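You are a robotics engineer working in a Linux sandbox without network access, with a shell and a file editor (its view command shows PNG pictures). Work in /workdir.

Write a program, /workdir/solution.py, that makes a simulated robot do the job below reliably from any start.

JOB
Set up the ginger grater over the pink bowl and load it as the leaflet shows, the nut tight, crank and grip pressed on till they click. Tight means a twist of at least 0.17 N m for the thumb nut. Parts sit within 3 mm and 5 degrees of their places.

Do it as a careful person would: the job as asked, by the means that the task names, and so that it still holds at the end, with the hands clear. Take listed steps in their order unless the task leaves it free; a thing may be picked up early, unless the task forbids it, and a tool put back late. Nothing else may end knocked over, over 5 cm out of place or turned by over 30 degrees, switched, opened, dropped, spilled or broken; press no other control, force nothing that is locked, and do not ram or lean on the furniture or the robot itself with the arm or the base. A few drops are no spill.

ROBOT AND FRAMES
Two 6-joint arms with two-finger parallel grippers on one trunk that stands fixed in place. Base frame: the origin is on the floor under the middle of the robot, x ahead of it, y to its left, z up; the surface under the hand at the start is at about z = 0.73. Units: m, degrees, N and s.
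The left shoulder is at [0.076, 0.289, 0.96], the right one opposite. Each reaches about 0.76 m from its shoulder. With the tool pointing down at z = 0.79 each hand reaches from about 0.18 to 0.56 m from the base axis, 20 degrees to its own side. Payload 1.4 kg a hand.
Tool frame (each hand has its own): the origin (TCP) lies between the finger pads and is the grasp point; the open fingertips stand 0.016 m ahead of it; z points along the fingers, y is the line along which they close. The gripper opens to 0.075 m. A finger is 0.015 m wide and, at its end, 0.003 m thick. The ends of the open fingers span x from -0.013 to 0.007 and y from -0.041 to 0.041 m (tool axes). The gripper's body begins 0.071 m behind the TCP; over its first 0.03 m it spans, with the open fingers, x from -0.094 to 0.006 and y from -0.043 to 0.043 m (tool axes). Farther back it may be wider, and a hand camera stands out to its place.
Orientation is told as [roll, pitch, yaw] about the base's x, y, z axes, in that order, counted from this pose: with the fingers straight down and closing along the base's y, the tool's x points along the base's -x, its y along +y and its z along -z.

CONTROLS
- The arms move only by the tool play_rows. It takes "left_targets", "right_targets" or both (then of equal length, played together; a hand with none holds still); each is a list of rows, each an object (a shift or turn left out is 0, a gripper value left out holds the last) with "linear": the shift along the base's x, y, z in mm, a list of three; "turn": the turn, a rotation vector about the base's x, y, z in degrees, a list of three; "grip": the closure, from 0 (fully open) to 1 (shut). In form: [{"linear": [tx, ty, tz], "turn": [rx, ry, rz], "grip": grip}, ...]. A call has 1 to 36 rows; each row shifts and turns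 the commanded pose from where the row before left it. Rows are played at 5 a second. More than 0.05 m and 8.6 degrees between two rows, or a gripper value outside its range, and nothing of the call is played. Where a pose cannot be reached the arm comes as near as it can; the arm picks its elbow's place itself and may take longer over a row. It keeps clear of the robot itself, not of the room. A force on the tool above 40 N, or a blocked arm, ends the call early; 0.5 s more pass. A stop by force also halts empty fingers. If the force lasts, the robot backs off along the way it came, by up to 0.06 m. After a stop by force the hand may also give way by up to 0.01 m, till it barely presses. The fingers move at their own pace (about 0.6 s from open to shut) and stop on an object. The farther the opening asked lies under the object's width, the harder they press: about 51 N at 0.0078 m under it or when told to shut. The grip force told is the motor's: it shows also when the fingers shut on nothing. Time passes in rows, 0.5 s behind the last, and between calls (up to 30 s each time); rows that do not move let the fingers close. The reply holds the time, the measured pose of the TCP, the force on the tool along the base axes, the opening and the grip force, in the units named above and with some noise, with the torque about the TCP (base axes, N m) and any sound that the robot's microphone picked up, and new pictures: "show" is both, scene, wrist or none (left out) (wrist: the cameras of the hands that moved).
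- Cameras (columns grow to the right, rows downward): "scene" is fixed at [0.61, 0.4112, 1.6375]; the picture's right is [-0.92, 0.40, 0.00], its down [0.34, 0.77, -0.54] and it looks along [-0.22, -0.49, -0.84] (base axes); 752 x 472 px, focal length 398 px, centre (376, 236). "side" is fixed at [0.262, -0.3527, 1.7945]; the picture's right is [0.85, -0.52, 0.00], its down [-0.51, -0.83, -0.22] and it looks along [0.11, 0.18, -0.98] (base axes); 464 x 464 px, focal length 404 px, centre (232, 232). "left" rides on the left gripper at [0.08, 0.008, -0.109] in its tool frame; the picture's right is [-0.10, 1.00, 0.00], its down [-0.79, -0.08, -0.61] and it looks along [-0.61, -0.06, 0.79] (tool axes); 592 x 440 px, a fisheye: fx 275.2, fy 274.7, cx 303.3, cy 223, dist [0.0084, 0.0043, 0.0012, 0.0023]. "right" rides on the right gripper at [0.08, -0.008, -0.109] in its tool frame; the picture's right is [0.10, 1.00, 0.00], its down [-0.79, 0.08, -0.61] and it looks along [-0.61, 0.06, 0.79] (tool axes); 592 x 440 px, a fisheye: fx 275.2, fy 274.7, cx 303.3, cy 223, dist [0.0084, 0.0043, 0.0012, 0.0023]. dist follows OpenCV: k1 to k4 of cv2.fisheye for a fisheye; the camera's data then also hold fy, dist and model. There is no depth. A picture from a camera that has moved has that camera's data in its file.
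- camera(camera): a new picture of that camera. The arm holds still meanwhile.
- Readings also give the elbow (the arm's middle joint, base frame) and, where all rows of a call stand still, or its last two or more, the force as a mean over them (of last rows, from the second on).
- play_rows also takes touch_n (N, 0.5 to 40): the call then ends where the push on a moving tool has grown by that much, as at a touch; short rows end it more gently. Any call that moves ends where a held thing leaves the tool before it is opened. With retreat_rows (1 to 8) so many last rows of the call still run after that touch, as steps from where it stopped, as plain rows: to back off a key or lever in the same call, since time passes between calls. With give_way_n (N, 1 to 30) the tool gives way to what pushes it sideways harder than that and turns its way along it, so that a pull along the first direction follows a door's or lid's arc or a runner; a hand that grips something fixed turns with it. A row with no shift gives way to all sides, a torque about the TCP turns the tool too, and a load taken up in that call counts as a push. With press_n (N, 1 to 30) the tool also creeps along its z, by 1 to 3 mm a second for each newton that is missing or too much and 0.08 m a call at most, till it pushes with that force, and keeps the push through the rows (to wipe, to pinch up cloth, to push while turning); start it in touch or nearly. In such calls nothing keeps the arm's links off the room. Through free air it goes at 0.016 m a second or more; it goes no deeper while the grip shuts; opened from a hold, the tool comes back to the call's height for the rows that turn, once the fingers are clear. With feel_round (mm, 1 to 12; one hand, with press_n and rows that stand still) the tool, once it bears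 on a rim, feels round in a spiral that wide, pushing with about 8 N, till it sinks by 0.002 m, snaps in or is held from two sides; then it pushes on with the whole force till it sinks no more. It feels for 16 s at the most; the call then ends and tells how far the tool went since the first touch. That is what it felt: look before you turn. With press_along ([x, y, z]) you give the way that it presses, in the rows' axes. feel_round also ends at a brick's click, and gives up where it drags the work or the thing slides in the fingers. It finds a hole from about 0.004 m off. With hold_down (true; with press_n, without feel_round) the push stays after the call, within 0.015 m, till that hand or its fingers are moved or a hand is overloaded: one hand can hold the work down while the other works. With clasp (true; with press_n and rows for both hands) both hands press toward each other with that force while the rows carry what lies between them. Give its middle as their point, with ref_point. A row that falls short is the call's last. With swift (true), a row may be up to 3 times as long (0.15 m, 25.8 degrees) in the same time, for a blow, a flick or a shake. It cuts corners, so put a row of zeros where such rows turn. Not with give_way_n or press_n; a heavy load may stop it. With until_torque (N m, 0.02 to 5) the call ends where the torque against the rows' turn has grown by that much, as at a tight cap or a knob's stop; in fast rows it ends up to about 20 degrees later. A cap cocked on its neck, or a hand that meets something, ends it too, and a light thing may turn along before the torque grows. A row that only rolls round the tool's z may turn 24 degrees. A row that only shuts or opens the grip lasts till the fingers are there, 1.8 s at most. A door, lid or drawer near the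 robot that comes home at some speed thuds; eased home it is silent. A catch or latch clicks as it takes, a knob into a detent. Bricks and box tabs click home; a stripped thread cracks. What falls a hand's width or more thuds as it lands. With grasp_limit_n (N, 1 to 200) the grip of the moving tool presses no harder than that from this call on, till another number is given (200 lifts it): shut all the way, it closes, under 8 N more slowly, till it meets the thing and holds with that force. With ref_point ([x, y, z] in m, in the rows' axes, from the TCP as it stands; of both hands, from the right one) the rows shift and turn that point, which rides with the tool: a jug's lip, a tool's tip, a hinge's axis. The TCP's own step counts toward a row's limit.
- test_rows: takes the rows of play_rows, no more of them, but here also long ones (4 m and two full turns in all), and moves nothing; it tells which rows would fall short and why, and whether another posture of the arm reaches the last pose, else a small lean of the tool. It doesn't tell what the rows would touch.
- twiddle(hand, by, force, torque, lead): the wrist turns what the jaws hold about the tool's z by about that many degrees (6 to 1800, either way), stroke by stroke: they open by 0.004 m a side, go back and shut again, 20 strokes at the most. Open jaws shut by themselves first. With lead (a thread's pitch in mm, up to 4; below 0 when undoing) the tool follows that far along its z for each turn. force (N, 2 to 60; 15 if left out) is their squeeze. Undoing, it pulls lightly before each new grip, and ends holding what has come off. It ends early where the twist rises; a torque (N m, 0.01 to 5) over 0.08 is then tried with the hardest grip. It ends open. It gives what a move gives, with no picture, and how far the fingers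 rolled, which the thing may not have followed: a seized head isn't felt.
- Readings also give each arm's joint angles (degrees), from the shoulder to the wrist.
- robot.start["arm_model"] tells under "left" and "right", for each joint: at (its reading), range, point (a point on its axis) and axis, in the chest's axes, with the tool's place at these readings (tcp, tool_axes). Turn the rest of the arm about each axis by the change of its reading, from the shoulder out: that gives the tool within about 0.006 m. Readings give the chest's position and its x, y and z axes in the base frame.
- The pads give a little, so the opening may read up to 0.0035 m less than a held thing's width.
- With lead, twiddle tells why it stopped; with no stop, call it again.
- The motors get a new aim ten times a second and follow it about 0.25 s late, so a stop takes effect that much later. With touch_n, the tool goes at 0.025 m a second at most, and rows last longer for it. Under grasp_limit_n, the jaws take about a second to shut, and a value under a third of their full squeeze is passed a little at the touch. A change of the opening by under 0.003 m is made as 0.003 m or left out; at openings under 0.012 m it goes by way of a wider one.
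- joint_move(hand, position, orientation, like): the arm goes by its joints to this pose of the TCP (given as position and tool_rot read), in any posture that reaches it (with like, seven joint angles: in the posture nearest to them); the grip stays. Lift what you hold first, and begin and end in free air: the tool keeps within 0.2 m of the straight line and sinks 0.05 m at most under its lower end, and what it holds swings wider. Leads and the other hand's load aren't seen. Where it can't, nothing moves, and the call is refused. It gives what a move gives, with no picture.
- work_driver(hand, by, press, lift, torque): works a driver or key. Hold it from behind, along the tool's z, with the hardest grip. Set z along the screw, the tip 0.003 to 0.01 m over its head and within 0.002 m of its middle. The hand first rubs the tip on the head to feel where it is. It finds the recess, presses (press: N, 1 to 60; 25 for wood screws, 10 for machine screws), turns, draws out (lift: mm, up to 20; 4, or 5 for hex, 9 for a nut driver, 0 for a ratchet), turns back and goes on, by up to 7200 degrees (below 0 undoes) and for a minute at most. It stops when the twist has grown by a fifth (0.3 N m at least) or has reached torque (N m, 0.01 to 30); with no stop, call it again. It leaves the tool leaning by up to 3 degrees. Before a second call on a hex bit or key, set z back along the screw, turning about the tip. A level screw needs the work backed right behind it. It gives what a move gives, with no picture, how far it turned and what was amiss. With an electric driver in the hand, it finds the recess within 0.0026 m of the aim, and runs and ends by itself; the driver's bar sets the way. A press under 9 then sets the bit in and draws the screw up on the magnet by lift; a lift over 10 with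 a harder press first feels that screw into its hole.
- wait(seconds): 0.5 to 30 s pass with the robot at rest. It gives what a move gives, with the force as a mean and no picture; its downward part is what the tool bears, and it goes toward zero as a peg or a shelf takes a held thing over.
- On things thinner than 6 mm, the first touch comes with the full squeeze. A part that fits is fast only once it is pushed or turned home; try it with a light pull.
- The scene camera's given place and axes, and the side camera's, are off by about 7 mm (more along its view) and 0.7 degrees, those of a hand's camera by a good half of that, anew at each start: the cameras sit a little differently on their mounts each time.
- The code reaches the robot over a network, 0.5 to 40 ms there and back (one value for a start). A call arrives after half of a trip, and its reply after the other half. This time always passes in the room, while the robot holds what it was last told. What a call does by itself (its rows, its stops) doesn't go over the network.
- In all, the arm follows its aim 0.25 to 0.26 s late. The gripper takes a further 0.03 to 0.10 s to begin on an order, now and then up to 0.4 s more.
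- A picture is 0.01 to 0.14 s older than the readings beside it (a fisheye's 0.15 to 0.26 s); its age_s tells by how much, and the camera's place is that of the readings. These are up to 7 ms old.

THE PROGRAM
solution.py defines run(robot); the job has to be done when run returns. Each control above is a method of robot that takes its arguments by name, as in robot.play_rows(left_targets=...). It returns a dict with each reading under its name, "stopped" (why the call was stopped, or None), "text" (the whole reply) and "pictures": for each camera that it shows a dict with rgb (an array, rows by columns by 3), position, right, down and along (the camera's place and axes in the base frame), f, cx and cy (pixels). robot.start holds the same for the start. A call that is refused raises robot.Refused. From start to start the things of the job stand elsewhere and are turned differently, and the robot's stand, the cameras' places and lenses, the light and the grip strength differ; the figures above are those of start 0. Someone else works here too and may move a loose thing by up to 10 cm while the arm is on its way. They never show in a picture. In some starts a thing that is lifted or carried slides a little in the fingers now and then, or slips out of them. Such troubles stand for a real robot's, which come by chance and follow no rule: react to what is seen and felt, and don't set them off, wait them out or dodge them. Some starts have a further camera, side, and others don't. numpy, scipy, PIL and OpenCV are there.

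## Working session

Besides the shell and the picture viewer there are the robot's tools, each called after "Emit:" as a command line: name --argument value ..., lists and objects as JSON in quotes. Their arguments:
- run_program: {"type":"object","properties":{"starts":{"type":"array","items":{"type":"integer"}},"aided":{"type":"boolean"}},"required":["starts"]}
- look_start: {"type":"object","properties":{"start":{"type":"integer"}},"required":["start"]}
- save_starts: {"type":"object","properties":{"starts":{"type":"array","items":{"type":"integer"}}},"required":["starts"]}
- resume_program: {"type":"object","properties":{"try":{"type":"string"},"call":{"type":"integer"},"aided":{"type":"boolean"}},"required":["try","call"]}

Start 0 reads:
t: 0.0
left_position: [0.3225, 0.0877, 0.9495]
left_tool_rot: [0.1, -0.2, -0.1]
left_contact_force: [0.0, 0.5, 0.0]
left_torque: [0.02, -0.02, 0.01]
left_width: 0.075
left_finger_force: 0.1
left_joint angles: [34.8, 22.4, 0.0, 84.5, 73.0, 90.2, 34.7]
left_elbow: [0.1591, 0.2311, 1.2041]
right_position: [0.3444, -0.2758, 0.9491]
right_tool_rot: [0.1, 0.6, -0.1]
right_contact_force: [-0.3, -0.5, -0.6]
right_torque: [-0.02, 0.01, 0.0]
right_width: 0.075
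right_finger_force: 0.1
right_joint angles: [4.2, 13.4, 0.0, 96.7, 70.5, 89.8, 4.3]
right_elbow: [0.1411, -0.294, 1.2168]
chest position: [-0.0, 0.0001, 0.96]
chest axes: [[1.0, -0.0004, 0.0], [0.0004, 1.0, 0.0], [0.0, 0.0, 1.0]]
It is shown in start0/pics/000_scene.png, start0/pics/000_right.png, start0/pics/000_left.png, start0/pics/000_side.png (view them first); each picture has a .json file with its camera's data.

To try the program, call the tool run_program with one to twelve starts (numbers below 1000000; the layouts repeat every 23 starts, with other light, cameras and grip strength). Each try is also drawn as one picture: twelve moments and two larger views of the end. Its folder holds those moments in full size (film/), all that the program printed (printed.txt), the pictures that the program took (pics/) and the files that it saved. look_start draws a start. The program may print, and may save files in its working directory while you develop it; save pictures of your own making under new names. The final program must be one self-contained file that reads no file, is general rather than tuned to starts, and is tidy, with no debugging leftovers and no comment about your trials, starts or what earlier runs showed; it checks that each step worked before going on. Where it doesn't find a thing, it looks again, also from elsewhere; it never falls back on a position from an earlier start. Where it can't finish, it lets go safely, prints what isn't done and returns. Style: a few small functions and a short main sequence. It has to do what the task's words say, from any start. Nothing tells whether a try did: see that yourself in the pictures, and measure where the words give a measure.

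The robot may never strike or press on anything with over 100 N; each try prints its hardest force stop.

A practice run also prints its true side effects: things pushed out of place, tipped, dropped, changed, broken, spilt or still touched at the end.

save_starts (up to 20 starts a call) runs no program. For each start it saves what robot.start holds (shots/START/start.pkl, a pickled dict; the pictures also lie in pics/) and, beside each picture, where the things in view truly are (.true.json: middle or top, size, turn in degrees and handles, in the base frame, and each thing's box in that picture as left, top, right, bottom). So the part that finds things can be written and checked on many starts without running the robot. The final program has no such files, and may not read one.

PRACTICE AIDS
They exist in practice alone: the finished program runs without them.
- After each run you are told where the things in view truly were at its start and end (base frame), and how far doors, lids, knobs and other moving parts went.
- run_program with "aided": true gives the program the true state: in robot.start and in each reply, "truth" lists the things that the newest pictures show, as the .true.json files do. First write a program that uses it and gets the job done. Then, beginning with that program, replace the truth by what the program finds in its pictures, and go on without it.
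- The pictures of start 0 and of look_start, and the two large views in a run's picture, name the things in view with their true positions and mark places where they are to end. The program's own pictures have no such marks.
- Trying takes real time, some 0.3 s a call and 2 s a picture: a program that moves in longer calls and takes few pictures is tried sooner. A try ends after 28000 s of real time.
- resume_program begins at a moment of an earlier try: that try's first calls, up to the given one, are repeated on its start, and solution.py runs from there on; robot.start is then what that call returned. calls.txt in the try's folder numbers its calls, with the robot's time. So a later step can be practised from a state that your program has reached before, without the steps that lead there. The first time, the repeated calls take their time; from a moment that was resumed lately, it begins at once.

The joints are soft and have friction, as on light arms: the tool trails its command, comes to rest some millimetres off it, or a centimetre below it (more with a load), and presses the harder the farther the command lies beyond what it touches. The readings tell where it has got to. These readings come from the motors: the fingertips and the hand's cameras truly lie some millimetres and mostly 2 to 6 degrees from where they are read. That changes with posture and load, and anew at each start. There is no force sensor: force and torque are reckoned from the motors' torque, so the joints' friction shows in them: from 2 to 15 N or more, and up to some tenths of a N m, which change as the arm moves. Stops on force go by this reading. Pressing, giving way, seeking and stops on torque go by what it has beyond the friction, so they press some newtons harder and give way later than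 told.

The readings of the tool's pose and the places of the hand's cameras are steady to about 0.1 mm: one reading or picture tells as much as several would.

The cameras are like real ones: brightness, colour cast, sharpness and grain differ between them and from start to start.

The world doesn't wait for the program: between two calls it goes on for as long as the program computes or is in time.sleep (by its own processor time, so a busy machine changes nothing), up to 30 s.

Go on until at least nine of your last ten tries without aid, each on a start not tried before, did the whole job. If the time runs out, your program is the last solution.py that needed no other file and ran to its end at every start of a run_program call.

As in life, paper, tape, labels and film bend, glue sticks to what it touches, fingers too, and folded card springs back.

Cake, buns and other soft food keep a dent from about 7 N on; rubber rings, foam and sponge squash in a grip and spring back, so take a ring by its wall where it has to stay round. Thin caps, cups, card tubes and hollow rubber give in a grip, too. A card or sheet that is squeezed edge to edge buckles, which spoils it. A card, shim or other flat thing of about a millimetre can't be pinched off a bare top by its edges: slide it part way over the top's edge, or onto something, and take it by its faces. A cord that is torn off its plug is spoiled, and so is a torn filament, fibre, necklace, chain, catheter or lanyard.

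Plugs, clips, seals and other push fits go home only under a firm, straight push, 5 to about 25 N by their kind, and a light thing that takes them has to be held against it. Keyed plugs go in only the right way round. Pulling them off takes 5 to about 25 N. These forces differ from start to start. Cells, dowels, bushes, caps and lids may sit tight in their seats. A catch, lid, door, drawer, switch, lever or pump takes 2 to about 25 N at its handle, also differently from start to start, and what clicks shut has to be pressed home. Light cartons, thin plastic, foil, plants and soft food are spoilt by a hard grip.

```bash
cd /workdir; ls -laR . | head -60; cat start0/pics/*.json | head -150; nproc; free -g
```

```text
.:
total 16
drwxr-xr-x  4 agent agent 4096 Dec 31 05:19 .
drwxr-xr-x 22 root  root  4096 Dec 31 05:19 ..
drwxr-xr-x  2 agent agent 4096 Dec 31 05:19 pics
drwxr-xr-x  3 agent agent 4096 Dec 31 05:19 start0

./pics:
total 8
drwxr-xr-x 2 agent agent 4096 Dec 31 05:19 .
drwxr-xr-x 4 agent agent 4096 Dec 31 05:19 ..

./start0:
total 12
drwxr-xr-x 3 agent agent 4096 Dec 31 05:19 .
drwxr-xr-x 4 agent agent 4096 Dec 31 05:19 ..
drwxr-xr-x 2 agent agent 4096 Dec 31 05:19 pics

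./start0/pics:
total 1536
drwxr-xr-x 2 agent agent   4096 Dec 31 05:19 .
drwxr-xr-x 3 agent agent   4096 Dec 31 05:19 ..
-rw-r--r-- 1 agent agent    273 Jan  1  1970 000_left.json
-rw-r--r-- 1 agent agent 413603 Jan  1  1970 000_left.png
-rw-r--r-- 1 agent agent    273 Jan  1  1970 000_right.json
-rw-r--r-- 1 agent agent 301136 Jan  1  1970 000_right.png
-rw-r--r-- 1 agent agent    196 Jan  1  1970 000_scene.json
-rw-r--r-- 1 agent agent 524798 Jan  1  1970 000_scene.png
-rw-r--r-- 1 agent agent    198 Jan  1  1970 000_side.json
-rw-r--r-- 1 agent agent 299482 Jan  1  1970 000_side.png
{"position": [0.2433, 0.0957, 1.0578], "right": [0.0991, 0.9951, 0.0007], "down": [0.785, -0.0786, 0.6145], "along": [0.6115, -0.0604, -0.7889], "f": 275.2, "cx": 303.3, "cy": 223.0, "fy": 274.7, "dist": [0.0084, 0.0043, 0.0012, 0.0023], "model": "fisheye", "age_s": 0.193}{"position": [0.2657, -0.2832, 1.0588], "right": [-0.096, 0.9954, 0.0019], "down": [0.7936, 0.0754, 0.6038], "along": [0.6007, 0.0594, -0.7972], "f": 275.2, "cx": 303.3, "cy": 223.0, "fy": 274.7, "dist": [0.0084, 0.0043, 0.0012, 0.0023], "model": "fisheye", "age_s": 0.176}{"position": [0.61, 0.4112, 1.6375], "right": [-0.9156, 0.4021, 0.0], "down": [0.3389, 0.7717, -0.5381], "along": [-0.2164, -0.4927, -0.8429], "f": 397.8, "cx": 376.0, "cy": 236.0, "age_s": 0.067}{"position": [0.262, -0.3527, 1.7945], "right": [0.8524, -0.5229, 0.0], "down": [-0.5105, -0.8322, -0.2166], "along": [0.1133, 0.1846, -0.9763], "f": 404.0, "cx": 232.0, "cy": 232.0, "age_s": 0.077}2
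               total        used        free      shared  buff/cache   available
Mem:               3           0           3           0           0           3
Swap:              0           0           0
```

View /workdir/start0/pics/000_scene.png

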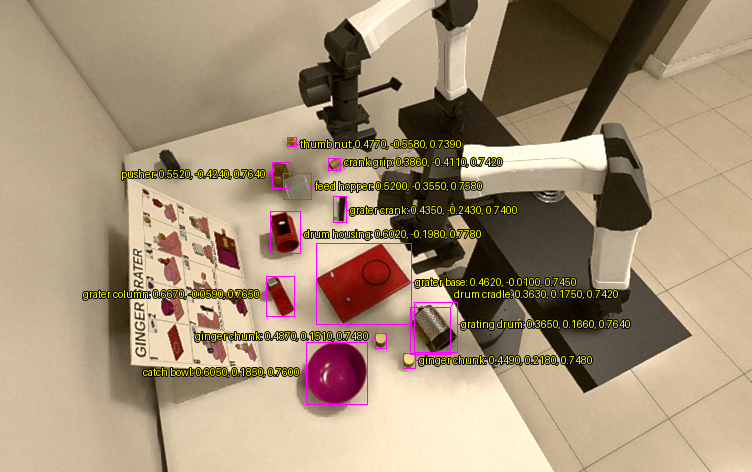

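View /workdir/start0/pics/000_right.png

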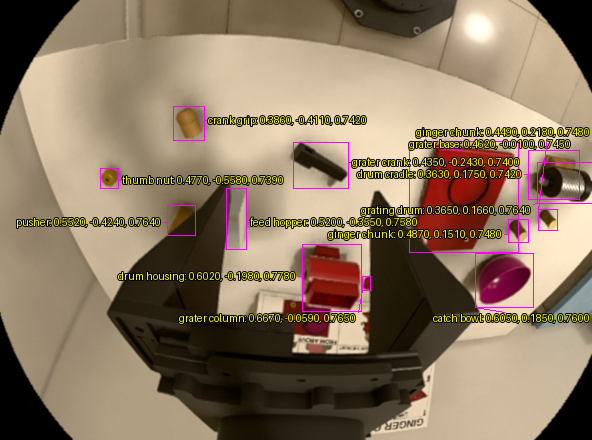

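View /workdir/start0/pics/000_left.png

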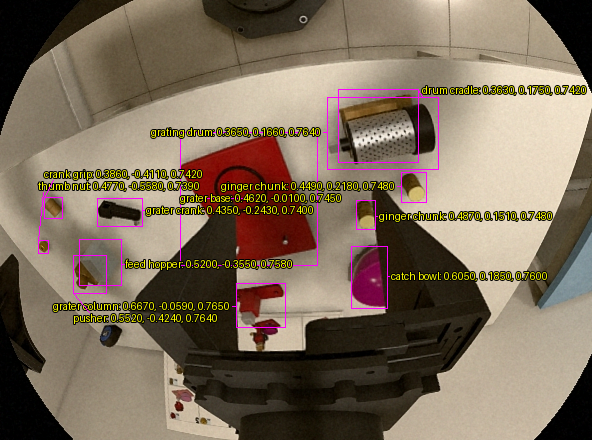

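View /workdir/start0/pics/000_side.png

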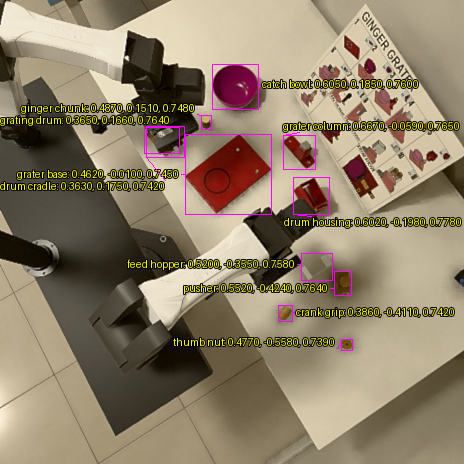

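Emit:
save_starts --starts '[0,1,2,3,4,5,6,7,8,9,10,11,12,13,14,15,16,17,18,19]'

```text
shots/0: start.pkl, pics/000_scene.true.json, pics/000_right.true.json, pics/000_left.true.json, pics/000_side.true.json
shots/1: start.pkl, pics/000_scene.true.json, pics/000_right.true.json, pics/000_left.true.json, pics/000_side.true.json
shots/2: start.pkl, pics/000_scene.true.json, pics/000_right.true.json, pics/000_left.true.json, pics/000_side.true.json
shots/3: start.pkl, pics/000_scene.true.json, pics/000_right.true.json, pics/000_left.true.json, pics/000_side.true.json
shots/4: start.pkl, pics/000_scene.true.json, pics/000_right.true.json, pics/000_left.true.json, pics/000_side.true.json
shots/5: start.pkl, pics/000_scene.true.json, pics/000_right.true.json, pics/000_left.true.json, pics/000_side.true.json
shots/6: start.pkl, pics/000_scene.true.json, pics/000_right.true.json, pics/000_left.true.json, pics/000_side.true.json
shots/7: start.pkl, pics/000_scene.true.json, pics/000_right.true.json, pics/000_left.true.json, pics/000_side.true.json
shots/8: start.pkl, pics/000_scene.true.json, pics/000_right.true.json, pics/000_left.true.json, pics/000_side.true.json
shots/9: start.pkl, pics/000_scene.true.json, pics/000_right.true.json, pics/000_left.true.json, pics/000_side.true.json
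shots/10: start.pkl, pics/000_scene.true.json, pics/000_right.true.json, pics/000_left.true.json, pics/000_side.true.json
shots/11: start.pkl, pics/000_scene.true.json, pics/000_right.true.json, pics/000_left.true.json, pics/000_side.true.json
shots/12: start.pkl, pics/000_scene.true.json, pics/000_right.true.json, pics/000_left.true.json, pics/000_side.true.json
shots/13: start.pkl, pics/000_scene.true.json, pics/000_right.true.json, pics/000_left.true.json, pics/000_side.true.json
shots/14: start.pkl, pics/000_scene.true.json, pics/000_right.true.json, pics/000_left.true.json, pics/000_side.true.json
shots/15: start.pkl, pics/000_scene.true.json, pics/000_right.true.json, pics/000_left.true.json, pics/000_side.true.json
shots/16: start.pkl, pics/000_scene.true.json, pics/000_right.true.json, pics/000_left.true.json, pics/000_side.true.json
shots/17: start.pkl, pics/000_scene.true.json, pics/000_right.true.json, pics/000_left.true.json, pics/000_side.true.json
shots/18: start.pkl, pics/000_scene.true.json, pics/000_right.true.json, pics/000_left.true.json, pics/000_side.true.json
shots/19: start.pkl, pics/000_scene.true.json, pics/000_right.true.json, pics/000_left.true.json, pics/000_side.true.json
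```

```bash
cd /workdir; ls -R shots | head -40; cat shots/0/pics/*scene.true.json
```

```text
shots:
0
1
10
11
12
13
14
15
16
17
18
19
2
3
4
5
6
7
8
9

shots/0:
pics
start.pkl

shots/0/pics:
000_left.json
000_left.png
000_left.true.json
000_right.json
000_right.png
000_right.true.json
000_scene.json
000_scene.png
000_scene.true.json
000_side.json
000_side.png
000_side.true.json

{"time_s": 0.0, "things": [{"name": "grater base", "centre": [0.462, -0.01, 0.745], "size": [0.2, 0.14, 0.031], "yaw": 8.0, "tilt": 0, "foot_top_z": [0.73, 0.761], "box": [316, 243, 411, 324]}, {"name": "catch bowl", "centre": [0.605, 0.185, 0.76], "size": [0.128, 0.128, 0.061], "yaw": 108.0, "tilt": 0, "foot_top_z": [0.73, 0.791], "box": [306, 342, 367, 404]}, {"name": "grater column", "centre": [0.667, -0.059, 0.765], "size": [0.036, 0.106, 0.07], "yaw": -173.0, "tilt": 0, "foot_top_z": [0.73, 0.8], "box": [266, 276, 294, 316]}, {"name": "drum housing", "centre": [0.602, -0.198, 0.778], "size": [0.079, 0.06, 0.097], "yaw": -95.0, "tilt": 0, "foot_top_z": [0.73, 0.827], "box": [270, 211, 300, 253]}, {"name": "grating drum", "centre": [0.365, 0.166, 0.764], "size": [0.057, 0.057, 0.117], "yaw": 98.0, "tilt": 91, "foot_top_z": [0.734, 0.793], "box": [414, 302, 457, 352]}, {"name": "feed hopper", "centre": [0.52, -0.355, 0.758], "size": [0.064, 0.035, 0.056], "yaw": 180.0, "tilt": 0, "foot_top_z": [0.73, 0.786], "box": [283, 173, 311, 199]}, {"name": "ginger chunk", "centre": [0.449, 0.218, 0.748], "size": [0.024, 0.024, 0.036], "yaw": 70.0, "tilt": 0, "foot_top_z": [0.73, 0.766], "box": [403, 353, 415, 368]}, {"name": "ginger chunk", "centre": [0.487, 0.151, 0.748], "size": [0.024, 0.024, 0.036], "yaw": -65.0, "tilt": 0, "foot_top_z": [0.73, 0.766], "box": [375, 333, 386, 348]}, {"name": "pusher",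 "centre": [0.552, -0.424, 0.764], "size": [0.056, 0.027, 0.069], "yaw": 57.0, "tilt": 0, "foot_top_z": [0.73, 0.799], "box": [272, 162, 289, 188]}, {"name": "thumb nut", "centre": [0.477, -0.558, 0.739], "size": [0.024, 0.024, 0.019], "yaw": -2.0, "tilt": 0, "foot_top_z": [0.73, 0.749], "box": [287, 137, 296, 146]}, {"name": "grater crank", "centre": [0.435, -0.243, 0.74], "size": [0.076, 0.024, 0.03], "yaw": 63.0, "tilt": 90, "foot_top_z": [0.725, 0.756], "box": [333, 196, 346, 222]}, {"name": "crank grip", "centre": [0.386, -0.411, 0.742], "size": [0.025, 0.025, 0.033], "yaw": 21.0, "tilt": 89, "foot_top_z": [0.729, 0.755], "box": [328, 158, 340, 170]}, {"name": "drum cradle", "centre": [0.363, 0.175, 0.742], "size": [0.09, 0.068, 0.024], "yaw": -82.0, "tilt": 0, "foot_top_z": [0.73, 0.754], "box": [410, 307, 450, 354]}]}
```

Emit:
save_starts --starts '[20,21,22,23,24,25,26,27,28,29,30,31,32,33,34,35,36,37,38,39]'

```text
shots/20: start.pkl, pics/000_scene.true.json, pics/000_right.true.json, pics/000_left.true.json, pics/000_side.true.json
shots/21: start.pkl, pics/000_scene.true.json, pics/000_right.true.json, pics/000_left.true.json, pics/000_side.true.json
shots/22: start.pkl, pics/000_scene.true.json, pics/000_right.true.json, pics/000_left.true.json, pics/000_side.true.json
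shots/23: start.pkl, pics/000_scene.true.json, pics/000_right.true.json, pics/000_left.true.json, pics/000_side.true.json
shots/24: start.pkl, pics/000_scene.true.json, pics/000_right.true.json, pics/000_left.true.json, pics/000_side.true.json
shots/25: start.pkl, pics/000_scene.true.json, pics/000_right.true.json, pics/000_left.true.json, pics/000_side.true.json
shots/26: start.pkl, pics/000_scene.true.json, pics/000_right.true.json, pics/000_left.true.json, pics/000_side.true.json
shots/27: start.pkl, pics/000_scene.true.json, pics/000_right.true.json, pics/000_left.true.json, pics/000_side.true.json
shots/28: start.pkl, pics/000_scene.true.json, pics/000_right.true.json, pics/000_left.true.json, pics/000_side.true.json
shots/29: start.pkl, pics/000_scene.true.json, pics/000_right.true.json, pics/000_left.true.json, pics/000_side.true.json
shots/30: start.pkl, pics/000_scene.true.json, pics/000_right.true.json, pics/000_left.true.json, pics/000_side.true.json
shots/31: start.pkl, pics/000_scene.true.json, pics/000_right.true.json, pics/000_left.true.json, pics/000_side.true.json
shots/32: start.pkl, pics/000_scene.true.json, pics/000_right.true.json, pics/000_left.true.json, pics/000_side.true.json
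shots/33: start.pkl, pics/000_scene.true.json, pics/000_right.true.json, pics/000_left.true.json, pics/000_side.true.json
shots/34: start.pkl, pics/000_scene.true.json, pics/000_right.true.json, pics/000_left.true.json, pics/000_side.true.json
shots/35: start.pkl, pics/000_scene.true.json, pics/000_right.true.json, pics/000_left.true.json, pics/000_side.true.json
shots/36: start.pkl, pics/000_scene.true.json, pics/000_right.true.json, pics/000_left.true.json, pics/000_side.true.json
shots/37: start.pkl, pics/000_scene.true.json, pics/000_right.true.json, pics/000_left.true.json, pics/000_side.true.json
shots/38: start.pkl, pics/000_scene.true.json, pics/000_right.true.json, pics/000_left.true.json, pics/000_side.true.json
shots/39: start.pkl, pics/000_scene.true.json, pics/000_right.true.json, pics/000_left.true.json, pics/000_side.true.json
```

```bash
cd /workdir; python3 -c "
import pickle,json,numpy as np
s=pickle.load(open('shots/0/start.pkl','rb'))
for k,v in s.items():
    if k=='pictures':
        for c,p in v.items(): print(c,{a:(b.shape if a=='rgb' else b) for a,b in p.items()})
    else: print(k,':',v)
"
python3 -c "
import json,glob
for i in range(23):
    d={}
    for f in sorted(glob.glob(f'/workdir/shots/{i}/pics/*.true.json')):
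        for t in json.load(open(f))['things']:
            d[(t['name'],tuple(t['centre']))]=t
    print('---',i, len(glob.glob(f'/workdir/shots/{i}/pics/*.true.json')))
    for k in sorted(d):
        t=d[k]; print('  ',t['name'],t['centre'],t['size'],t['yaw'],t['tilt'],{a:b for a,b in t.items() if a not in('name','centre','size','yaw','tilt','box','foot_top_z')})
" | head -120; python3 -V; pip list 2>/dev/null; which gcc g++ cc clang
```

```text
stopped : None
text : t: 0.0
left_position: [0.3225, 0.0877, 0.9495]
left_tool_rot: [0.1, -0.2, -0.1]
left_contact_force: [0.0, 0.5, 0.0]
left_torque: [0.02, -0.02, 0.01]
left_width: 0.075
left_finger_force: 0.1
left_joint angles: [34.8, 22.4, 0.0, 84.5, 73.0, 90.2, 34.7]
left_elbow: [0.1591, 0.2311, 1.2041]
right_position: [0.3444, -0.2758, 0.9491]
right_tool_rot: [0.1, 0.6, -0.1]
right_contact_force: [-0.3, -0.5, -0.6]
right_torque: [-0.02, 0.01, 0.0]
right_width: 0.075
right_finger_force: 0.1
right_joint angles: [4.2, 13.4, 0.0, 96.7, 70.5, 89.8, 4.3]
right_elbow: [0.1411, -0.294, 1.2168]
chest position: [-0.0, 0.0001, 0.96]
chest axes: [[1.0, -0.0004, 0.0], [0.0004, 1.0, 0.0], [0.0, 0.0, 1.0]]
t : 0.0
left_position : [0.3225, 0.0877, 0.9495]
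left_tool_rot : [0.1, -0.2, -0.1]
left_contact_force : [0.0, 0.5, 0.0]
left_torque : [0.02, -0.02, 0.01]
left_width : 0.075
left_finger_force : 0.1
left_joint angles : [34.8, 22.4, 0.0, 84.5, 73.0, 90.2, 34.7]
left_elbow : [0.1591, 0.2311, 1.2041]
right_position : [0.3444, -0.2758, 0.9491]
right_tool_rot : [0.1, 0.6, -0.1]
right_contact_force : [-0.3, -0.5, -0.6]
right_torque : [-0.02, 0.01, 0.0]
right_width : 0.075
right_finger_force : 0.1
right_joint angles : [4.2, 13.4, 0.0, 96.7, 70.5, 89.8, 4.3]
right_elbow : [0.1411, -0.294, 1.2168]
chest position : [-0.0, 0.0001, 0.96]
chest axes : [[1.0, -0.0004, 0.0], [0.0004, 1.0, 0.0], [0.0, 0.0, 1.0]]
scene {'position': array([0.61  , 0.4112, 1.6375]), 'right': array([-0.9156,  0.4021,  0.    ]), 'down': array([ 0.3389,  0.7717, -0.5381]), 'along': array([-0.2164, -0.4927, -0.8429]), 'f': 397.8, 'cx': 376.0, 'cy': 236.0, 'age_s': 0.067, 'rgb': (472, 752, 3)}
right {'position': array([ 0.2657, -0.2832,  1.0588]), 'right': array([-0.096 ,  0.9954,  0.0019]), 'down': array([0.7936, 0.0754, 0.6038]), 'along': array([ 0.6007,  0.0594, -0.7972]), 'f': 275.2, 'cx': 303.3, 'cy': 223.0, 'fy': 274.7, 'dist': array([0.0084, 0.0043, 0.0012, 0.0023]), 'model': 'fisheye', 'age_s': 0.176, 'rgb': (440, 592, 3)}
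left {'position': array([0.2433, 0.0957, 1.0578]), 'right': array([9.910e-02, 9.951e-01, 7.000e-04]), 'down': array([ 0.785 , -0.0786,  0.6145]), 'along': array([ 0.6115, -0.0604, -0.7889]), 'f': 275.2, 'cx': 303.3, 'cy': 223.0, 'fy': 274.7, 'dist': array([0.0084, 0.0043, 0.0012, 0.0023]), 'model': 'fisheye', 'age_s': 0.193, 'rgb': (440, 592, 3)}
side {'position': array([ 0.262 , -0.3527,  1.7945]), 'right': array([ 0.8524, -0.5229,  0.    ]), 'down': array([-0.5105, -0.8322, -0.2166]), 'along': array([ 0.1133,  0.1846, -0.9763]), 'f': 404.0, 'cx': 232.0, 'cy': 232.0, 'age_s': 0.077, 'rgb': (464, 464, 3)}
arm_model : {'left': {'at': [34.82, 22.41, 0.0, 84.54, 72.98, 90.22, 34.72], 'range': [[-148.0, 173.0], [-88.0, 118.0], [0.0, 0.0], [2.0, 175.0], [-88.0, 88.0], [2.0, 178.0], [-118.0, 118.0]], 'point': [[0.06, 0.3, -0.0409], [0.0764, 0.2886, 0.0], [0.0764, 0.2886, 0.0], [0.159, 0.2311, 0.2441], [0.3658, 0.0873, 0.2301], [0.3983, 0.0647, 0.1561], [0.366, 0.0873, 0.1208]], 'axis': [[0.0, 0.0, -1.0], [0.571, 0.8209, 0.0], [0.0, 0.0, 0.0], [0.571, 0.8209, 0.0], [0.571, 0.8209, 0.0], [0.8209, -0.571, 0.0014], [-0.0033, -0.0024, 1.0]], 'slides': [False, False, False, False, False, False, False], 'tcp': [0.3224, 0.0877, -0.0104], 'tool_axes': [[-1.0, 0.0018, -0.0033], [0.0018, 1.0, 0.0024], [0.0033, 0.0024, -1.0]]}, 'right': {'at': [4.18, 13.39, 0.0, 96.7, 70.5, 89.81, 4.27], 'range': [[-148.0, 173.0], [-88.0, 118.0], [0.0, 0.0], [2.0, 175.0], [-88.0, 88.0], [2.0, 178.0], [-118.0, 118.0]], 'point': [[0.06, -0.3, -0.0409], [0.0799, -0.2985, 0.0], [0.0799, -0.2985, 0.0], [0.1409, -0.2941, 0.2568], [0.391, -0.2758, 0.229], [0.4296, -0.273, 0.1546], [0.3898, -0.2758, 0.1197]], 'axis': [[0.0, 0.0, 1.0], [-0.0728, 0.9973, 0.0], [0.0, 0.0, 0.0], [-0.0728, 0.9973, 0.0], [-0.0728, 0.9973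, 0.0], [-0.9973, -0.0728, 0.0102], [-0.0104, 0.0025, -0.9999]], 'slides': [False, False, False, False, False, False, False], 'tcp': [0.3445, -0.2754, -0.0108], 'tool_axes': [[-0.9999, 0.0016, 0.0104], [0.0017, 1.0, 0.0025], [-0.0104, 0.0025, -0.9999]]}}
--- 0 4
   catch bowl [0.605, 0.185, 0.76] [0.128, 0.128, 0.061] 108.0 0 {}
   crank grip [0.386, -0.411, 0.742] [0.025, 0.025, 0.033] 21.0 89 {}
   drum cradle [0.363, 0.175, 0.742] [0.09, 0.068, 0.024] -82.0 0 {}
   drum housing [0.602, -0.198, 0.778] [0.079, 0.06, 0.097] -95.0 0 {}
   feed hopper [0.52, -0.355, 0.758] [0.064, 0.035, 0.056] 180.0 0 {}
   ginger chunk [0.449, 0.218, 0.748] [0.024, 0.024, 0.036] 70.0 0 {}
   ginger chunk [0.487, 0.151, 0.748] [0.024, 0.024, 0.036] -65.0 0 {}
   grater base [0.462, -0.01, 0.745] [0.2, 0.14, 0.031] 8.0 0 {}
   grater column [0.667, -0.059, 0.765] [0.036, 0.106, 0.07] -173.0 0 {}
   grater crank [0.435, -0.243, 0.74] [0.076, 0.024, 0.03] 63.0 90 {}
   grating drum [0.365, 0.166, 0.764] [0.057, 0.057, 0.117] 98.0 91 {}
   pusher [0.552, -0.424, 0.764] [0.056, 0.027, 0.069] 57.0 0 {}
   thumb nut [0.477, -0.558, 0.739] [0.024, 0.024, 0.019] -2.0 0 {}
--- 1 4
   catch bowl [0.542, 0.296, 0.76] [0.128, 0.128, 0.061] -111.0 0 {}
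   crank grip [0.427, -0.364, 0.742] [0.025, 0.025, 0.033] 41.0 89 {}
   drum cradle [0.386, 0.379, 0.742] [0.09, 0.068, 0.024] -74.0 0 {}
   drum housing [0.602, 0.147, 0.778] [0.079, 0.06, 0.097] -72.0 0 {}
   feed hopper [0.587, 0.056, 0.758] [0.064, 0.035, 0.056] 167.0 0 {}
   ginger chunk [0.338, 0.213, 0.748] [0.024, 0.024, 0.036] -18.0 0 {}
   ginger chunk [0.372, 0.26, 0.748] [0.024, 0.024, 0.036] 57.0 0 {}
   grater base [0.328, 0.068, 0.745] [0.2, 0.14, 0.031] -91.0 0 {}
   grater column [0.499, 0.0, 0.765] [0.036, 0.106, 0.07] 173.0 0 {}
   grater crank [0.426, -0.129, 0.74] [0.076, 0.024, 0.03] 17.0 90 {}
   grating drum [0.388, 0.37, 0.764] [0.057, 0.057, 0.117] 106.0 91 {}
   pusher [0.375, -0.201, 0.764] [0.056, 0.027, 0.069] 138.0 0 {}
   thumb nut [0.479, -0.201, 0.739] [0.024, 0.024, 0.019] 25.0 0 {}
--- 2 4
   catch bowl [0.437, 0.233, 0.76] [0.128, 0.128, 0.061] -100.0 0 {}
   crank grip [0.342, -0.457, 0.742] [0.025, 0.025, 0.033] 38.0 89 {}
   drum cradle [0.269, 0.175, 0.742] [0.09, 0.068, 0.024] -74.0 0 {}
   drum housing [0.543, -0.248, 0.778] [0.079, 0.06, 0.097] -6.0 0 {}
   feed hopper [0.442, -0.223, 0.758] [0.064, 0.035, 0.056] -167.0 0 {}
   ginger chunk [0.439, 0.099, 0.748] [0.024, 0.024, 0.036] 0.0 0 {}
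   ginger chunk [0.582, 0.279, 0.748] [0.024, 0.024, 0.036] 178.0 0 {}
   grater base [0.379, -0.07, 0.745] [0.2, 0.14, 0.031] 27.0 0 {}
   grater column [0.257, -0.237, 0.765] [0.036, 0.106, 0.07] -119.0 0 {}
   grater crank [0.412, -0.394, 0.74] [0.076, 0.024, 0.03] -87.0 90 {}
   grating drum [0.272, 0.166, 0.764] [0.057, 0.057, 0.117] 106.0 91 {}
   pusher [0.284, -0.338, 0.764] [0.056, 0.027, 0.069] -4.0 0 {}
   thumb nut [0.583, -0.423, 0.739] [0.024, 0.024, 0.019] -5.0 0 {}
--- 3 4
   catch bowl [0.545, 0.14, 0.76] [0.128, 0.128, 0.061] 159.0 0 {}
   crank grip [0.553, -0.474, 0.742] [0.025, 0.025, 0.033] 151.0 89 {}
   drum cradle [0.389, 0.15, 0.742] [0.09, 0.068, 0.024] -103.0 0 {}
   drum housing [0.627, -0.306, 0.778] [0.079, 0.06, 0.097] -30.0 0 {}
   feed hopper [0.5, -0.605, 0.758] [0.064, 0.035, 0.056] -133.0 0 {}
   ginger chunk [0.359, 0.024, 0.748] [0.024, 0.024, 0.036] -36.0 0 {}
   ginger chunk [0.405, 0.314, 0.748] [0.024, 0.024, 0.036] 85.0 0 {}
   grater base [0.529, -0.121, 0.745] [0.2, 0.14, 0.031] 172.0 0 {}
   grater column [0.351, -0.222, 0.765] [0.036, 0.106, 0.07] -10.0 0 {}
   grater crank [0.492, -0.318, 0.74] [0.076, 0.024, 0.03] 137.0 90 {}
   grating drum [0.386, 0.14, 0.764] [0.057, 0.057, 0.117] 77.0 91 {}
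   pusher [0.37, -0.46, 0.764] [0.056, 0.027, 0.069] 171.0 0 {}
   thumb nut [0.66, -0.492, 0.739] [0.024, 0.024, 0.019] 46.0 0 {}
--- 4 4
   catch bowl [0.525, 0.181, 0.76] [0.128, 0.128, 0.061] 91.0 0 {}
   crank grip [0.243, -0.423, 0.742] [0.025, 0.025, 0.033] 104.0 89 {}
   drum cradle [0.256, 0.194, 0.742] [0.09, 0.068, 0.024] -106.0 0 {}
   drum housing [0.522, 0.016, 0.778] [0.079, 0.06, 0.097] 54.0 0 {}
   feed hopper [0.323, -0.243, 0.758] [0.064, 0.035, 0.056] -174.0 0 {}
   ginger chunk [0.393, 0.32, 0.748] [0.024, 0.024, 0.036] -78.0 0 {}
   ginger chunk [0.438, 0.276, 0.748] [0.024, 0.024, 0.036] -18.0 0 {}
   grater base [0.313, -0.03, 0.745] [0.2, 0.14, 0.031] -119.0 0 {}
   grater column [0.273, -0.187, 0.765] [0.036, 0.106, 0.07] -87.0 0 {}
   grater crank [0.338, -0.396, 0.74] [0.076, 0.024, 0.03] -134.0 90 {}
   grating drum [0.253, 0.185, 0.764] [0.057, 0.057, 0.117] 74.0 91 {}
   leaflet [0.717, -0.062, 0.863] [0.42, 0.193, 0.265] -90.0 0 {}
   pusher [0.31, -0.551, 0.764] [0.056, 0.027, 0.069] 28.0 0 {}
   thumb nut [0.457, -0.171, 0.739] [0.024, 0.024, 0.019] 135.0 0 {}
--- 5 4
   catch bowl [0.608, 0.302, 0.76] [0.128, 0.128, 0.061] -179.0 0 {}
   crank grip [0.311, 0.006, 0.742] [0.025, 0.025, 0.033] -39.0 89 {}
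   drum cradle [0.302, 0.244, 0.742] [0.09, 0.068, 0.024] -108.0 0 {}
   drum housing [0.57, -0.096, 0.778] [0.079, 0.06, 0.097] 96.0 0 {}
   feed hopper [0.544, -0.316, 0.758] [0.064, 0.035, 0.056] 24.0 0 {}
   ginger chunk [0.501, 0.393, 0.748] [0.024, 0.024, 0.036] -23.0 0 {}
   ginger chunk [0.502, 0.467, 0.748] [0.024, 0.024, 0.036] -40.0 0 {}
   grater base [0.484, 0.081, 0.745] [0.2, 0.14, 0.031] -74.0 0 {}
   grater column [0.44, -0.235, 0.765] [0.036, 0.106, 0.07] 93.0 0 {}
   grater crank [0.463, -0.488, 0.74] [0.076, 0.024, 0.03] 180.0 90 {}
   grating drum [0.299, 0.235, 0.764] [0.057, 0.057, 0.117] 72.0 91 {}
   pusher [0.399, -0.318, 0.764] [0.056, 0.027, 0.069] 129.0 0 {}
   thumb nut [0.396, -0.148, 0.739] [0.024, 0.024, 0.019] 133.0 0 {}
--- 6 4
   catch bowl [0.338, 0.487, 0.76] [0.128, 0.128, 0.061] -154.0 0 {}
   crank grip [0.486, -0.259, 0.742] [0.025, 0.025, 0.033] 105.0 89 {}
   drum cradle [0.306, 0.291, 0.742] [0.09, 0.068, 0.024] -104.0 0 {}
   drum housing [0.374, -0.34, 0.778] [0.079, 0.06, 0.097] 30.0 0 {}
   feed hopper [0.512, -0.069, 0.758] [0.064, 0.035, 0.056] 171.0 0 {}
   ginger chunk [0.47, 0.503, 0.748] [0.024, 0.024, 0.036] 117.0 0 {}
   ginger chunk [0.486, 0.411, 0.748] [0.024, 0.024, 0.036] -59.0 0 {}
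   grater base [0.476, 0.113, 0.745] [0.2, 0.14, 0.031] -11.0 0 {}
   grater column [0.385, -0.218, 0.765] [0.036, 0.106, 0.07] 4.0 0 {}
   grater crank [0.3, -0.219, 0.74] [0.076, 0.024, 0.03] 91.0 90 {}
   grating drum [0.304, 0.282, 0.764] [0.057, 0.057, 0.117] 76.0 91 {}
   pusher [0.598, -0.305, 0.764] [0.056, 0.027, 0.069] -84.0 0 {}
   thumb nut [0.504, -0.327, 0.739] [0.024, 0.024, 0.019] -168.0 0 {}
--- 7 4
   catch bowl [0.614, 0.207, 0.76] [0.128, 0.128, 0.061] 103.0 0 {}
   crank grip [0.366, -0.302, 0.742] [0.025, 0.025, 0.033] -84.0 89 {}
   drum cradle [0.458, 0.237, 0.742] [0.09, 0.068, 0.024] -66.0 0 {}
   drum housing [0.453, -0.223, 0.778] [0.079, 0.06, 0.097] -177.0 0 {}
   feed hopper [0.448, -0.32, 0.758] [0.064, 0.035, 0.056] -63.0 0 {}
   ginger chunk [0.553, 0.324, 0.748] [0.024, 0.024, 0.036] -95.0 0 {}
   ginger chunk [0.571, 0.427, 0.748] [0.024, 0.024, 0.036] -55.0 0 {}
   grater base [0.459, -0.043, 0.745] [0.2, 0.14, 0.031] -14.0 0 {}
   grater column [0.574, -0.334, 0.765] [0.036, 0.106, 0.07] 63.0 0 {}
   grater crank [0.425, -0.419, 0.74] [0.076, 0.024, 0.03] 21.0 90 {}
   grating drum [0.462, 0.228, 0.764] [0.057, 0.057, 0.117] 114.0 91 {}
   pusher [0.492, -0.523, 0.764] [0.056, 0.027, 0.069] -57.0 0 {}
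   thumb nut [0.516, -0.416, 0.739] [0.024, 0.024, 0.019] -106.0 0 {}
--- 8 4
   catch bowl [0.609, 0.03, 0.76] [0.128, 0.128, 0.061] 10.0 0 {}
   crank grip [0.418, -0.476, 0.742] [0.025, 0.025, 0.033] -151.0 89 {}
   drum housing [0.402, -0.359, 0.778] [0.079, 0.06, 0.097] 102.0 0 {}
   feed hopper [0.7, -0.464, 0.758] [0.064, 0.035, 0.056] -158.0 0 {}
   ginger chunk [0.377, 0.117, 0.748] [0.024, 0.024, 0.036] 81.0 0 {}
   ginger chunk [0.439, 0.221, 0.748] [0.024, 0.024, 0.036] -153.0 0 {}
Python 3.13.15Traceback (most recent call last):
  File "<string>", line 10, in <module>
    t=d[k]; print('  ',t['name'],t['centre'],t['size'],t['yaw'],t['tilt'],{a:b for a,b in t.items() if a not in('name','centre','size','yaw','tilt','box','foot_top_z')})
            ~~~~~^^^^^^^^^^^^^^^^^^^^^^^^^^^^^^^^^^^^^^^^^^^^^^^^^^^^^^^^^^^^^^^^^^^^^^^^^^^^^^^^^^^^^^^^^^^^^^^^^^^^^^^^^^^^^^^^^^^^^^^^^^^^^^^^^^^^^^^^^^^^^^^^^^^^^^^^
BrokenPipeError: [Errno 32] Broken pipe
which: no gcc in (/usr/local/sbin:/usr/local/bin:/usr/sbin:/usr/bin:/sbin:/bin)
which: no g++ in (/usr/local/sbin:/usr/local/bin:/usr/sbin:/usr/bin:/sbin:/bin)
which: no cc in (/usr/local/sbin:/usr/local/bin:/usr/sbin:/usr/bin:/sbin:/bin)
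which: no clang in (/usr/local/sbin:/usr/local/bin:/usr/sbin:/usr/bin:/sbin:/bin)
```

```bash
cd /workdir; python3 -c "
import numpy, scipy, cv2, PIL
print(numpy.__version__, scipy.__version__, cv2.__version__, PIL.__version__)
import pkgutil
print([m.name for m in pkgutil.iter_modules() if 'site-packages' in str(m.module_finder.path)])
"
mkdir -p v; python3 -c "
import cv2,numpy as np
ims=[cv2.imread(f'shots/{i}/pics/000_scene.png') for i in range(6)]
print([i.shape for i in ims])
ims=[cv2.resize(i,(752,472)) for i in ims]
cv2.imwrite('v/a.png',np.vstack([np.hstack(ims[i:i+2]) for i in (0,2,4)]))
for i in range(40):
    import json
    j=json.load(open(f'shots/{i}/pics/000_scene.json')); k=json.load(open(f'shots/{i}/pics/000_side.json'));l=json.load(open(f'shots/{i}/pics/000_left.json'))
    print(i,j['position'],j['along'],j['f'],cv2.imread(f'shots/{i}/pics/000_scene.png').shape,k['position'],k['along'],k['f'],cv2.imread(f'shots/{i}/pics/000_side.png').shape,l['f'],l.get('model'),cv2.imread(f'shots/{i}/pics/000_left.png').shape)
"
```

```text
2.3.5 1.16.1 4.12.0 12.3.0
['OpenGL', 'PIL', 'absl', 'etils', 'fsspec', 'glfw', 'importlib_resources', 'mujoco', 'numpy', 'scipy', 'typing_extensions', 'zipp']
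[(472, 752, 3), (472, 752, 3), (472, 752, 3), (472, 752, 3), (472, 752, 3), (472, 752, 3)]
0 [0.61, 0.4112, 1.6375] [-0.2164, -0.4927, -0.8429] 397.8 (472, 752, 3) [0.262, -0.3527, 1.7945] [0.1133, 0.1846, -0.9763] 404.0 (464, 464, 3) 275.2 fisheye (440, 592, 3)
1 [0.7958, -0.6428, 1.9114] [-0.2833, 0.5001, -0.8183] 648.4 (472, 752, 3) [-0.0494, 0.648, 1.9114] [0.353, -0.4576, -0.8161] 637.4 (464, 464, 3) 275.2 fisheye (440, 592, 3)
2 [0.7694, 0.7752, 1.7314] [-0.2766, -0.6352, -0.7212] 648.4 (472, 752, 3) [0.1093, -0.7049, 1.5017] [0.3612, 0.5477, -0.7547] 519.0 (464, 464, 3) 275.2 fisheye (440, 592, 3)
3 [0.6549, -0.7059, 1.6525] [-0.1437, 0.4786, -0.8662] 466.6 (472, 752, 3) [0.2031, 0.393, 1.6528] [0.3035, -0.4765, -0.8251] 418.0 (464, 464, 3) 275.2 fisheye (440, 592, 3)
4 [0.7539, 0.5044, 1.9488] [-0.3413, -0.352, -0.8716] 648.4 (472, 752, 3) [-0.0735, -0.7456, 1.9491] [0.2795, 0.4786, -0.8323] 578.2 (464, 464, 3) 275.2 fisheye (440, 592, 3)
5 [0.7306, 0.6608, 1.5351] [-0.3166, -0.5521, -0.7714] 495.3 (472, 752, 3) [0.2235, -0.2887, 1.8227] [0.1844, 0.2749, -0.9436] 442.1 (464, 464, 3) 275.2 fisheye (440, 592, 3)
6 [0.0069, 0.8065, 1.9402] [0.2533, -0.5325, -0.8077] 584.5 (472, 752, 3) [0.6995, -0.4756, 1.6931] [-0.331, 0.434, -0.8379] 427.6 (464, 464, 3) 275.2 fisheye (440, 592, 3)
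7 [0.7486, -0.7157, 1.574] [-0.3213, 0.5832, -0.7461] 469.1 (472, 752, 3) [-0.1544, 1.2898, 1.8178] [0.3879, -0.7174, -0.5787] 637.4 (464, 464, 3) 275.2 fisheye (440, 592, 3)
8 [0.0846, 0.7715, 1.858] [0.2242, -0.5991, -0.7686] 648.4 (472, 752, 3) [0.7618, -0.818, 1.4331] [-0.3501, 0.6606, -0.6641] 468.9 (464, 464, 3) 275.2 fisheye (440, 592, 3)
9 [0.4254, 0.7892, 1.5075] [0.0826, -0.7439, -0.6632] 629.9 (472, 752, 3) [0.299, -0.6448, 1.507] [0.2531, 0.642, -0.7237] 498.3 (464, 464, 3) 275.2 fisheye (440, 592, 3)
10 [0.2446, 0.8187, 1.4132] [0.1899, -0.7652, -0.6151] 566.7 (472, 752, 3) [-0.1457, -0.7077, 1.4134] [0.567, 0.5704, -0.5942] 519.9 (464, 464, 3) 275.2 fisheye (440, 592, 3)
11 [0.7329, 0.6702, 1.5104] [-0.3734, -0.5817, -0.7226] 469.5 (472, 752, 3) [-0.4125, 0.8721, 2.1652] [0.4869, -0.4922, -0.7216] 637.4 (464, 464, 3) 275.2 fisheye (440, 592, 3)
12 [0.5208, 0.401, 1.7065] [-0.1055, -0.4475, -0.888] 445.1 (472, 752, 3) [-0.1168, 0.7602, 2.3142] [0.2835, -0.4715, -0.835] 637.4 (464, 464, 3) 275.2 fisheye (440, 592, 3)
13 [-0.3254, 0.5727, 1.8906] [0.5261, -0.3941, -0.7536] 648.4 (472, 752, 3) [0.5988, -0.637, 1.6319] [-0.2477, 0.5395, -0.8047] 446.9 (464, 464, 3) 275.2 fisheye (440, 592, 3)
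14 [-0.1522, 0.5955, 1.5767] [0.5134, -0.4938, -0.7019] 629.9 (472, 752, 3) [-1.0501, 2.2697, 1.981] [0.4809, -0.7843, -0.3919] 637.4 (464, 464, 3) 275.2 fisheye (440, 592, 3)
15 [0.7001, 0.761, 1.3312] [-0.2571, -0.7893, -0.5576] 574.1 (472, 752, 3) [0.9097, 1.3872, 1.6867] [-0.2664, -0.819, -0.5082] 637.4 (464, 464, 3) 275.2 fisheye (440, 592, 3)
16 [0.4395, 0.7968, 1.4972] [-0.0017, -0.7479, -0.6638] 506.6 (472, 752, 3) [0.4111, 1.4205, 1.9127] [0.0339, -0.7954, -0.6052] 637.4 (464, 464, 3) 275.2 fisheye (440, 592, 3)
17 [-0.1735, 1.3495, 1.8768] [0.3713, -0.7224, -0.5833] 648.4 (472, 752, 3) [0.8303, 1.1104, 1.6558] [-0.3347, -0.7167, -0.6118] 627.1 (464, 464, 3) 275.2 fisheye (440, 592, 3)
18 [0.3126, 0.8184, 1.4746] [0.1479, -0.6976, -0.7011] 455.2 (472, 752, 3) [0.5214, -0.5081, 1.6974] [-0.0851, 0.5002, -0.8617] 395.5 (464, 464, 3) 275.2 fisheye (440, 592, 3)
19 [0.1365, -0.654, 1.4871] [0.3911, 0.5826, -0.7125] 458.9 (472, 752, 3) [0.7372, 0.6658, 1.9408] [-0.1698, -0.4864, -0.8571] 605.2 (464, 464, 3) 275.2 fisheye (440, 592, 3)
20 [0.6267, 1.0174, 1.6797] [-0.1042, -0.7613, -0.64] 628.0 (472, 752, 3) [-0.6301, 1.385, 2.1967] [0.4885, -0.6444, -0.5883] 637.4 (464, 464, 3) 275.2 fisheye (440, 592, 3)
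21 [0.689, 0.6942, 1.3711] [-0.3097, -0.7341, -0.6043] 529.5 (472, 752, 3) [-0.0776, 0.9758, 1.5379] [0.3545, -0.7442, -0.5661] 637.4 (464, 464, 3) 275.2 fisheye (440, 592, 3)
22 [0.6473, 0.8136, 1.464] [-0.2907, -0.7019, -0.6502] 491.5 (472, 752, 3) [0.1221, 0.5575, 1.6749] [0.3279, -0.4589, -0.8258] 367.7 (464, 464, 3) 275.2 fisheye (440, 592, 3)
23 [0.5446, -0.74, 1.6242] [-0.132, 0.5572, -0.8198] 444.9 (472, 752, 3) [-0.1131, -0.7796, 1.8761] [0.4047, 0.485, -0.7752] 596.1 (464, 464, 3) 275.2 fisheye (440, 592, 3)
24 [0.654, -0.5244, 1.6461] [-0.2277, 0.5195, -0.8236] 518.1 (472, 752, 3) [0.1346, -0.1619, 1.8032] [0.3085, 0.1548, -0.9385] 402.5 (464, 464, 3) 275.2 fisheye (440, 592, 3)
25 [0.7301, -0.5821, 1.5769] [-0.3361, 0.4654, -0.8188] 504.8 (472, 752, 3) [-0.2064, 0.7669, 2.1939] [0.3973, -0.4901, -0.7759] 637.4 (464, 464, 3) 275.2 fisheye (440, 592, 3)
26 [0.6414, 0.3933, 1.6562] [-0.207, -0.4883, -0.8478] 454.7 (472, 752, 3) [0.2163, -0.7063, 1.6563] [0.3111, 0.4443, -0.8401] 506.0 (464, 464, 3) 275.2 fisheye (440, 592, 3)
27 [0.608, 0.4187, 1.6197] [-0.2948, -0.4184, -0.8591] 513.0 (472, 752, 3) [-0.3741, 0.6991, 2.1913] [0.4249, -0.4362, -0.7932] 637.4 (464, 464, 3) 275.2 fisheye (440, 592, 3)
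28 [0.0097, 1.0092, 1.6494] [0.3218, -0.7052, -0.6318] 648.4 (472, 752, 3) [0.6519, -0.6272, 1.6196] [-0.2233, 0.5501, -0.8047] 431.4 (464, 464, 3) 275.2 fisheye (440, 592, 3)
29 [0.5662, -0.4988, 1.648] [-0.2242, 0.4922, -0.8411] 446.7 (472, 752, 3) [-0.0097, -0.6266, 1.9173] [0.3188, 0.4899, -0.8114] 637.4 (464, 464, 3) 275.2 fisheye (440, 592, 3)
30 [0.6177, 0.9518, 1.7667] [-0.121, -0.6903, -0.7133] 596.9 (472, 752, 3) [0.1021, -0.0629, 2.1973] [0.27, 0.0309, -0.9624] 503.9 (464, 464, 3) 275.2 fisheye (440, 592, 3)
31 [0.0294, 0.3338, 1.6863] [0.3353, -0.4357, -0.8353] 560.5 (472, 752, 3) [0.6884, 0.5425, 1.6181] [-0.2826, -0.6007, -0.7479] 476.9 (464, 464, 3) 275.2 fisheye (440, 592, 3)
32 [0.8406, -0.6145, 1.487] [-0.3551, 0.5626, -0.7466] 493.0 (472, 752, 3) [-0.0746, 1.3003, 1.9866] [0.3045, -0.6945, -0.6518] 637.4 (464, 464, 3) 275.2 fisheye (440, 592, 3)
33 [0.7328, -0.6921, 1.543] [-0.4105, 0.5269, -0.7442] 459.9 (472, 752, 3) [-0.1581, 0.9205, 2.2751] [0.3144, -0.5019, -0.8058] 637.4 (464, 464, 3) 275.2 fisheye (440, 592, 3)
34 [0.4104, 1.0928, 1.6319] [-0.019, -0.7882, -0.6151] 626.9 (472, 752, 3) [-0.1224, 1.1815, 1.1417] [0.4105, -0.8833, -0.2263] 637.4 (464, 464, 3) 275.2 fisheye (440, 592, 3)
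35 [0.761, 0.5479, 1.4595] [-0.3592, -0.6158, -0.7012] 461.7 (472, 752, 3) [0.1525, 0.6637, 1.4313] [0.205, -0.7563, -0.6212] 456.6 (464, 464, 3) 275.2 fisheye (440, 592, 3)
36 [0.4152, 1.1027, 1.5779] [-0.1063, -0.8187, -0.5642] 648.4 (472, 752, 3) [-0.1434, 1.3783, 1.7764] [0.3143, -0.7936, -0.521] 637.4 (464, 464, 3) 275.2 fisheye (440, 592, 3)
37 [-0.5054, 1.2086, 1.8884] [0.4971, -0.6404, -0.5855] 648.4 (472, 752, 3) [0.4706, -0.6762, 1.6554] [-0.1656, 0.4949, -0.853] 471.1 (464, 464, 3) 275.2 fisheye (440, 592, 3)
38 [0.8123, 0.5736, 1.5033] [-0.3672, -0.5544, -0.7469] 507.4 (472, 752, 3) [1.0819, 0.9862, 2.0728] [-0.3634, -0.5621, -0.743] 637.4 (464, 464, 3) 275.2 fisheye (440, 592, 3)
39 [0.8098, 1.0465, 1.6841] [-0.3252, -0.7163, -0.6174] 648.4 (472, 752, 3) [0.3179, 1.4193, 1.9035] [0.1004, -0.7935, -0.6002] 637.4 (464, 464, 3) 275.2 fisheye (440, 592, 3)
```

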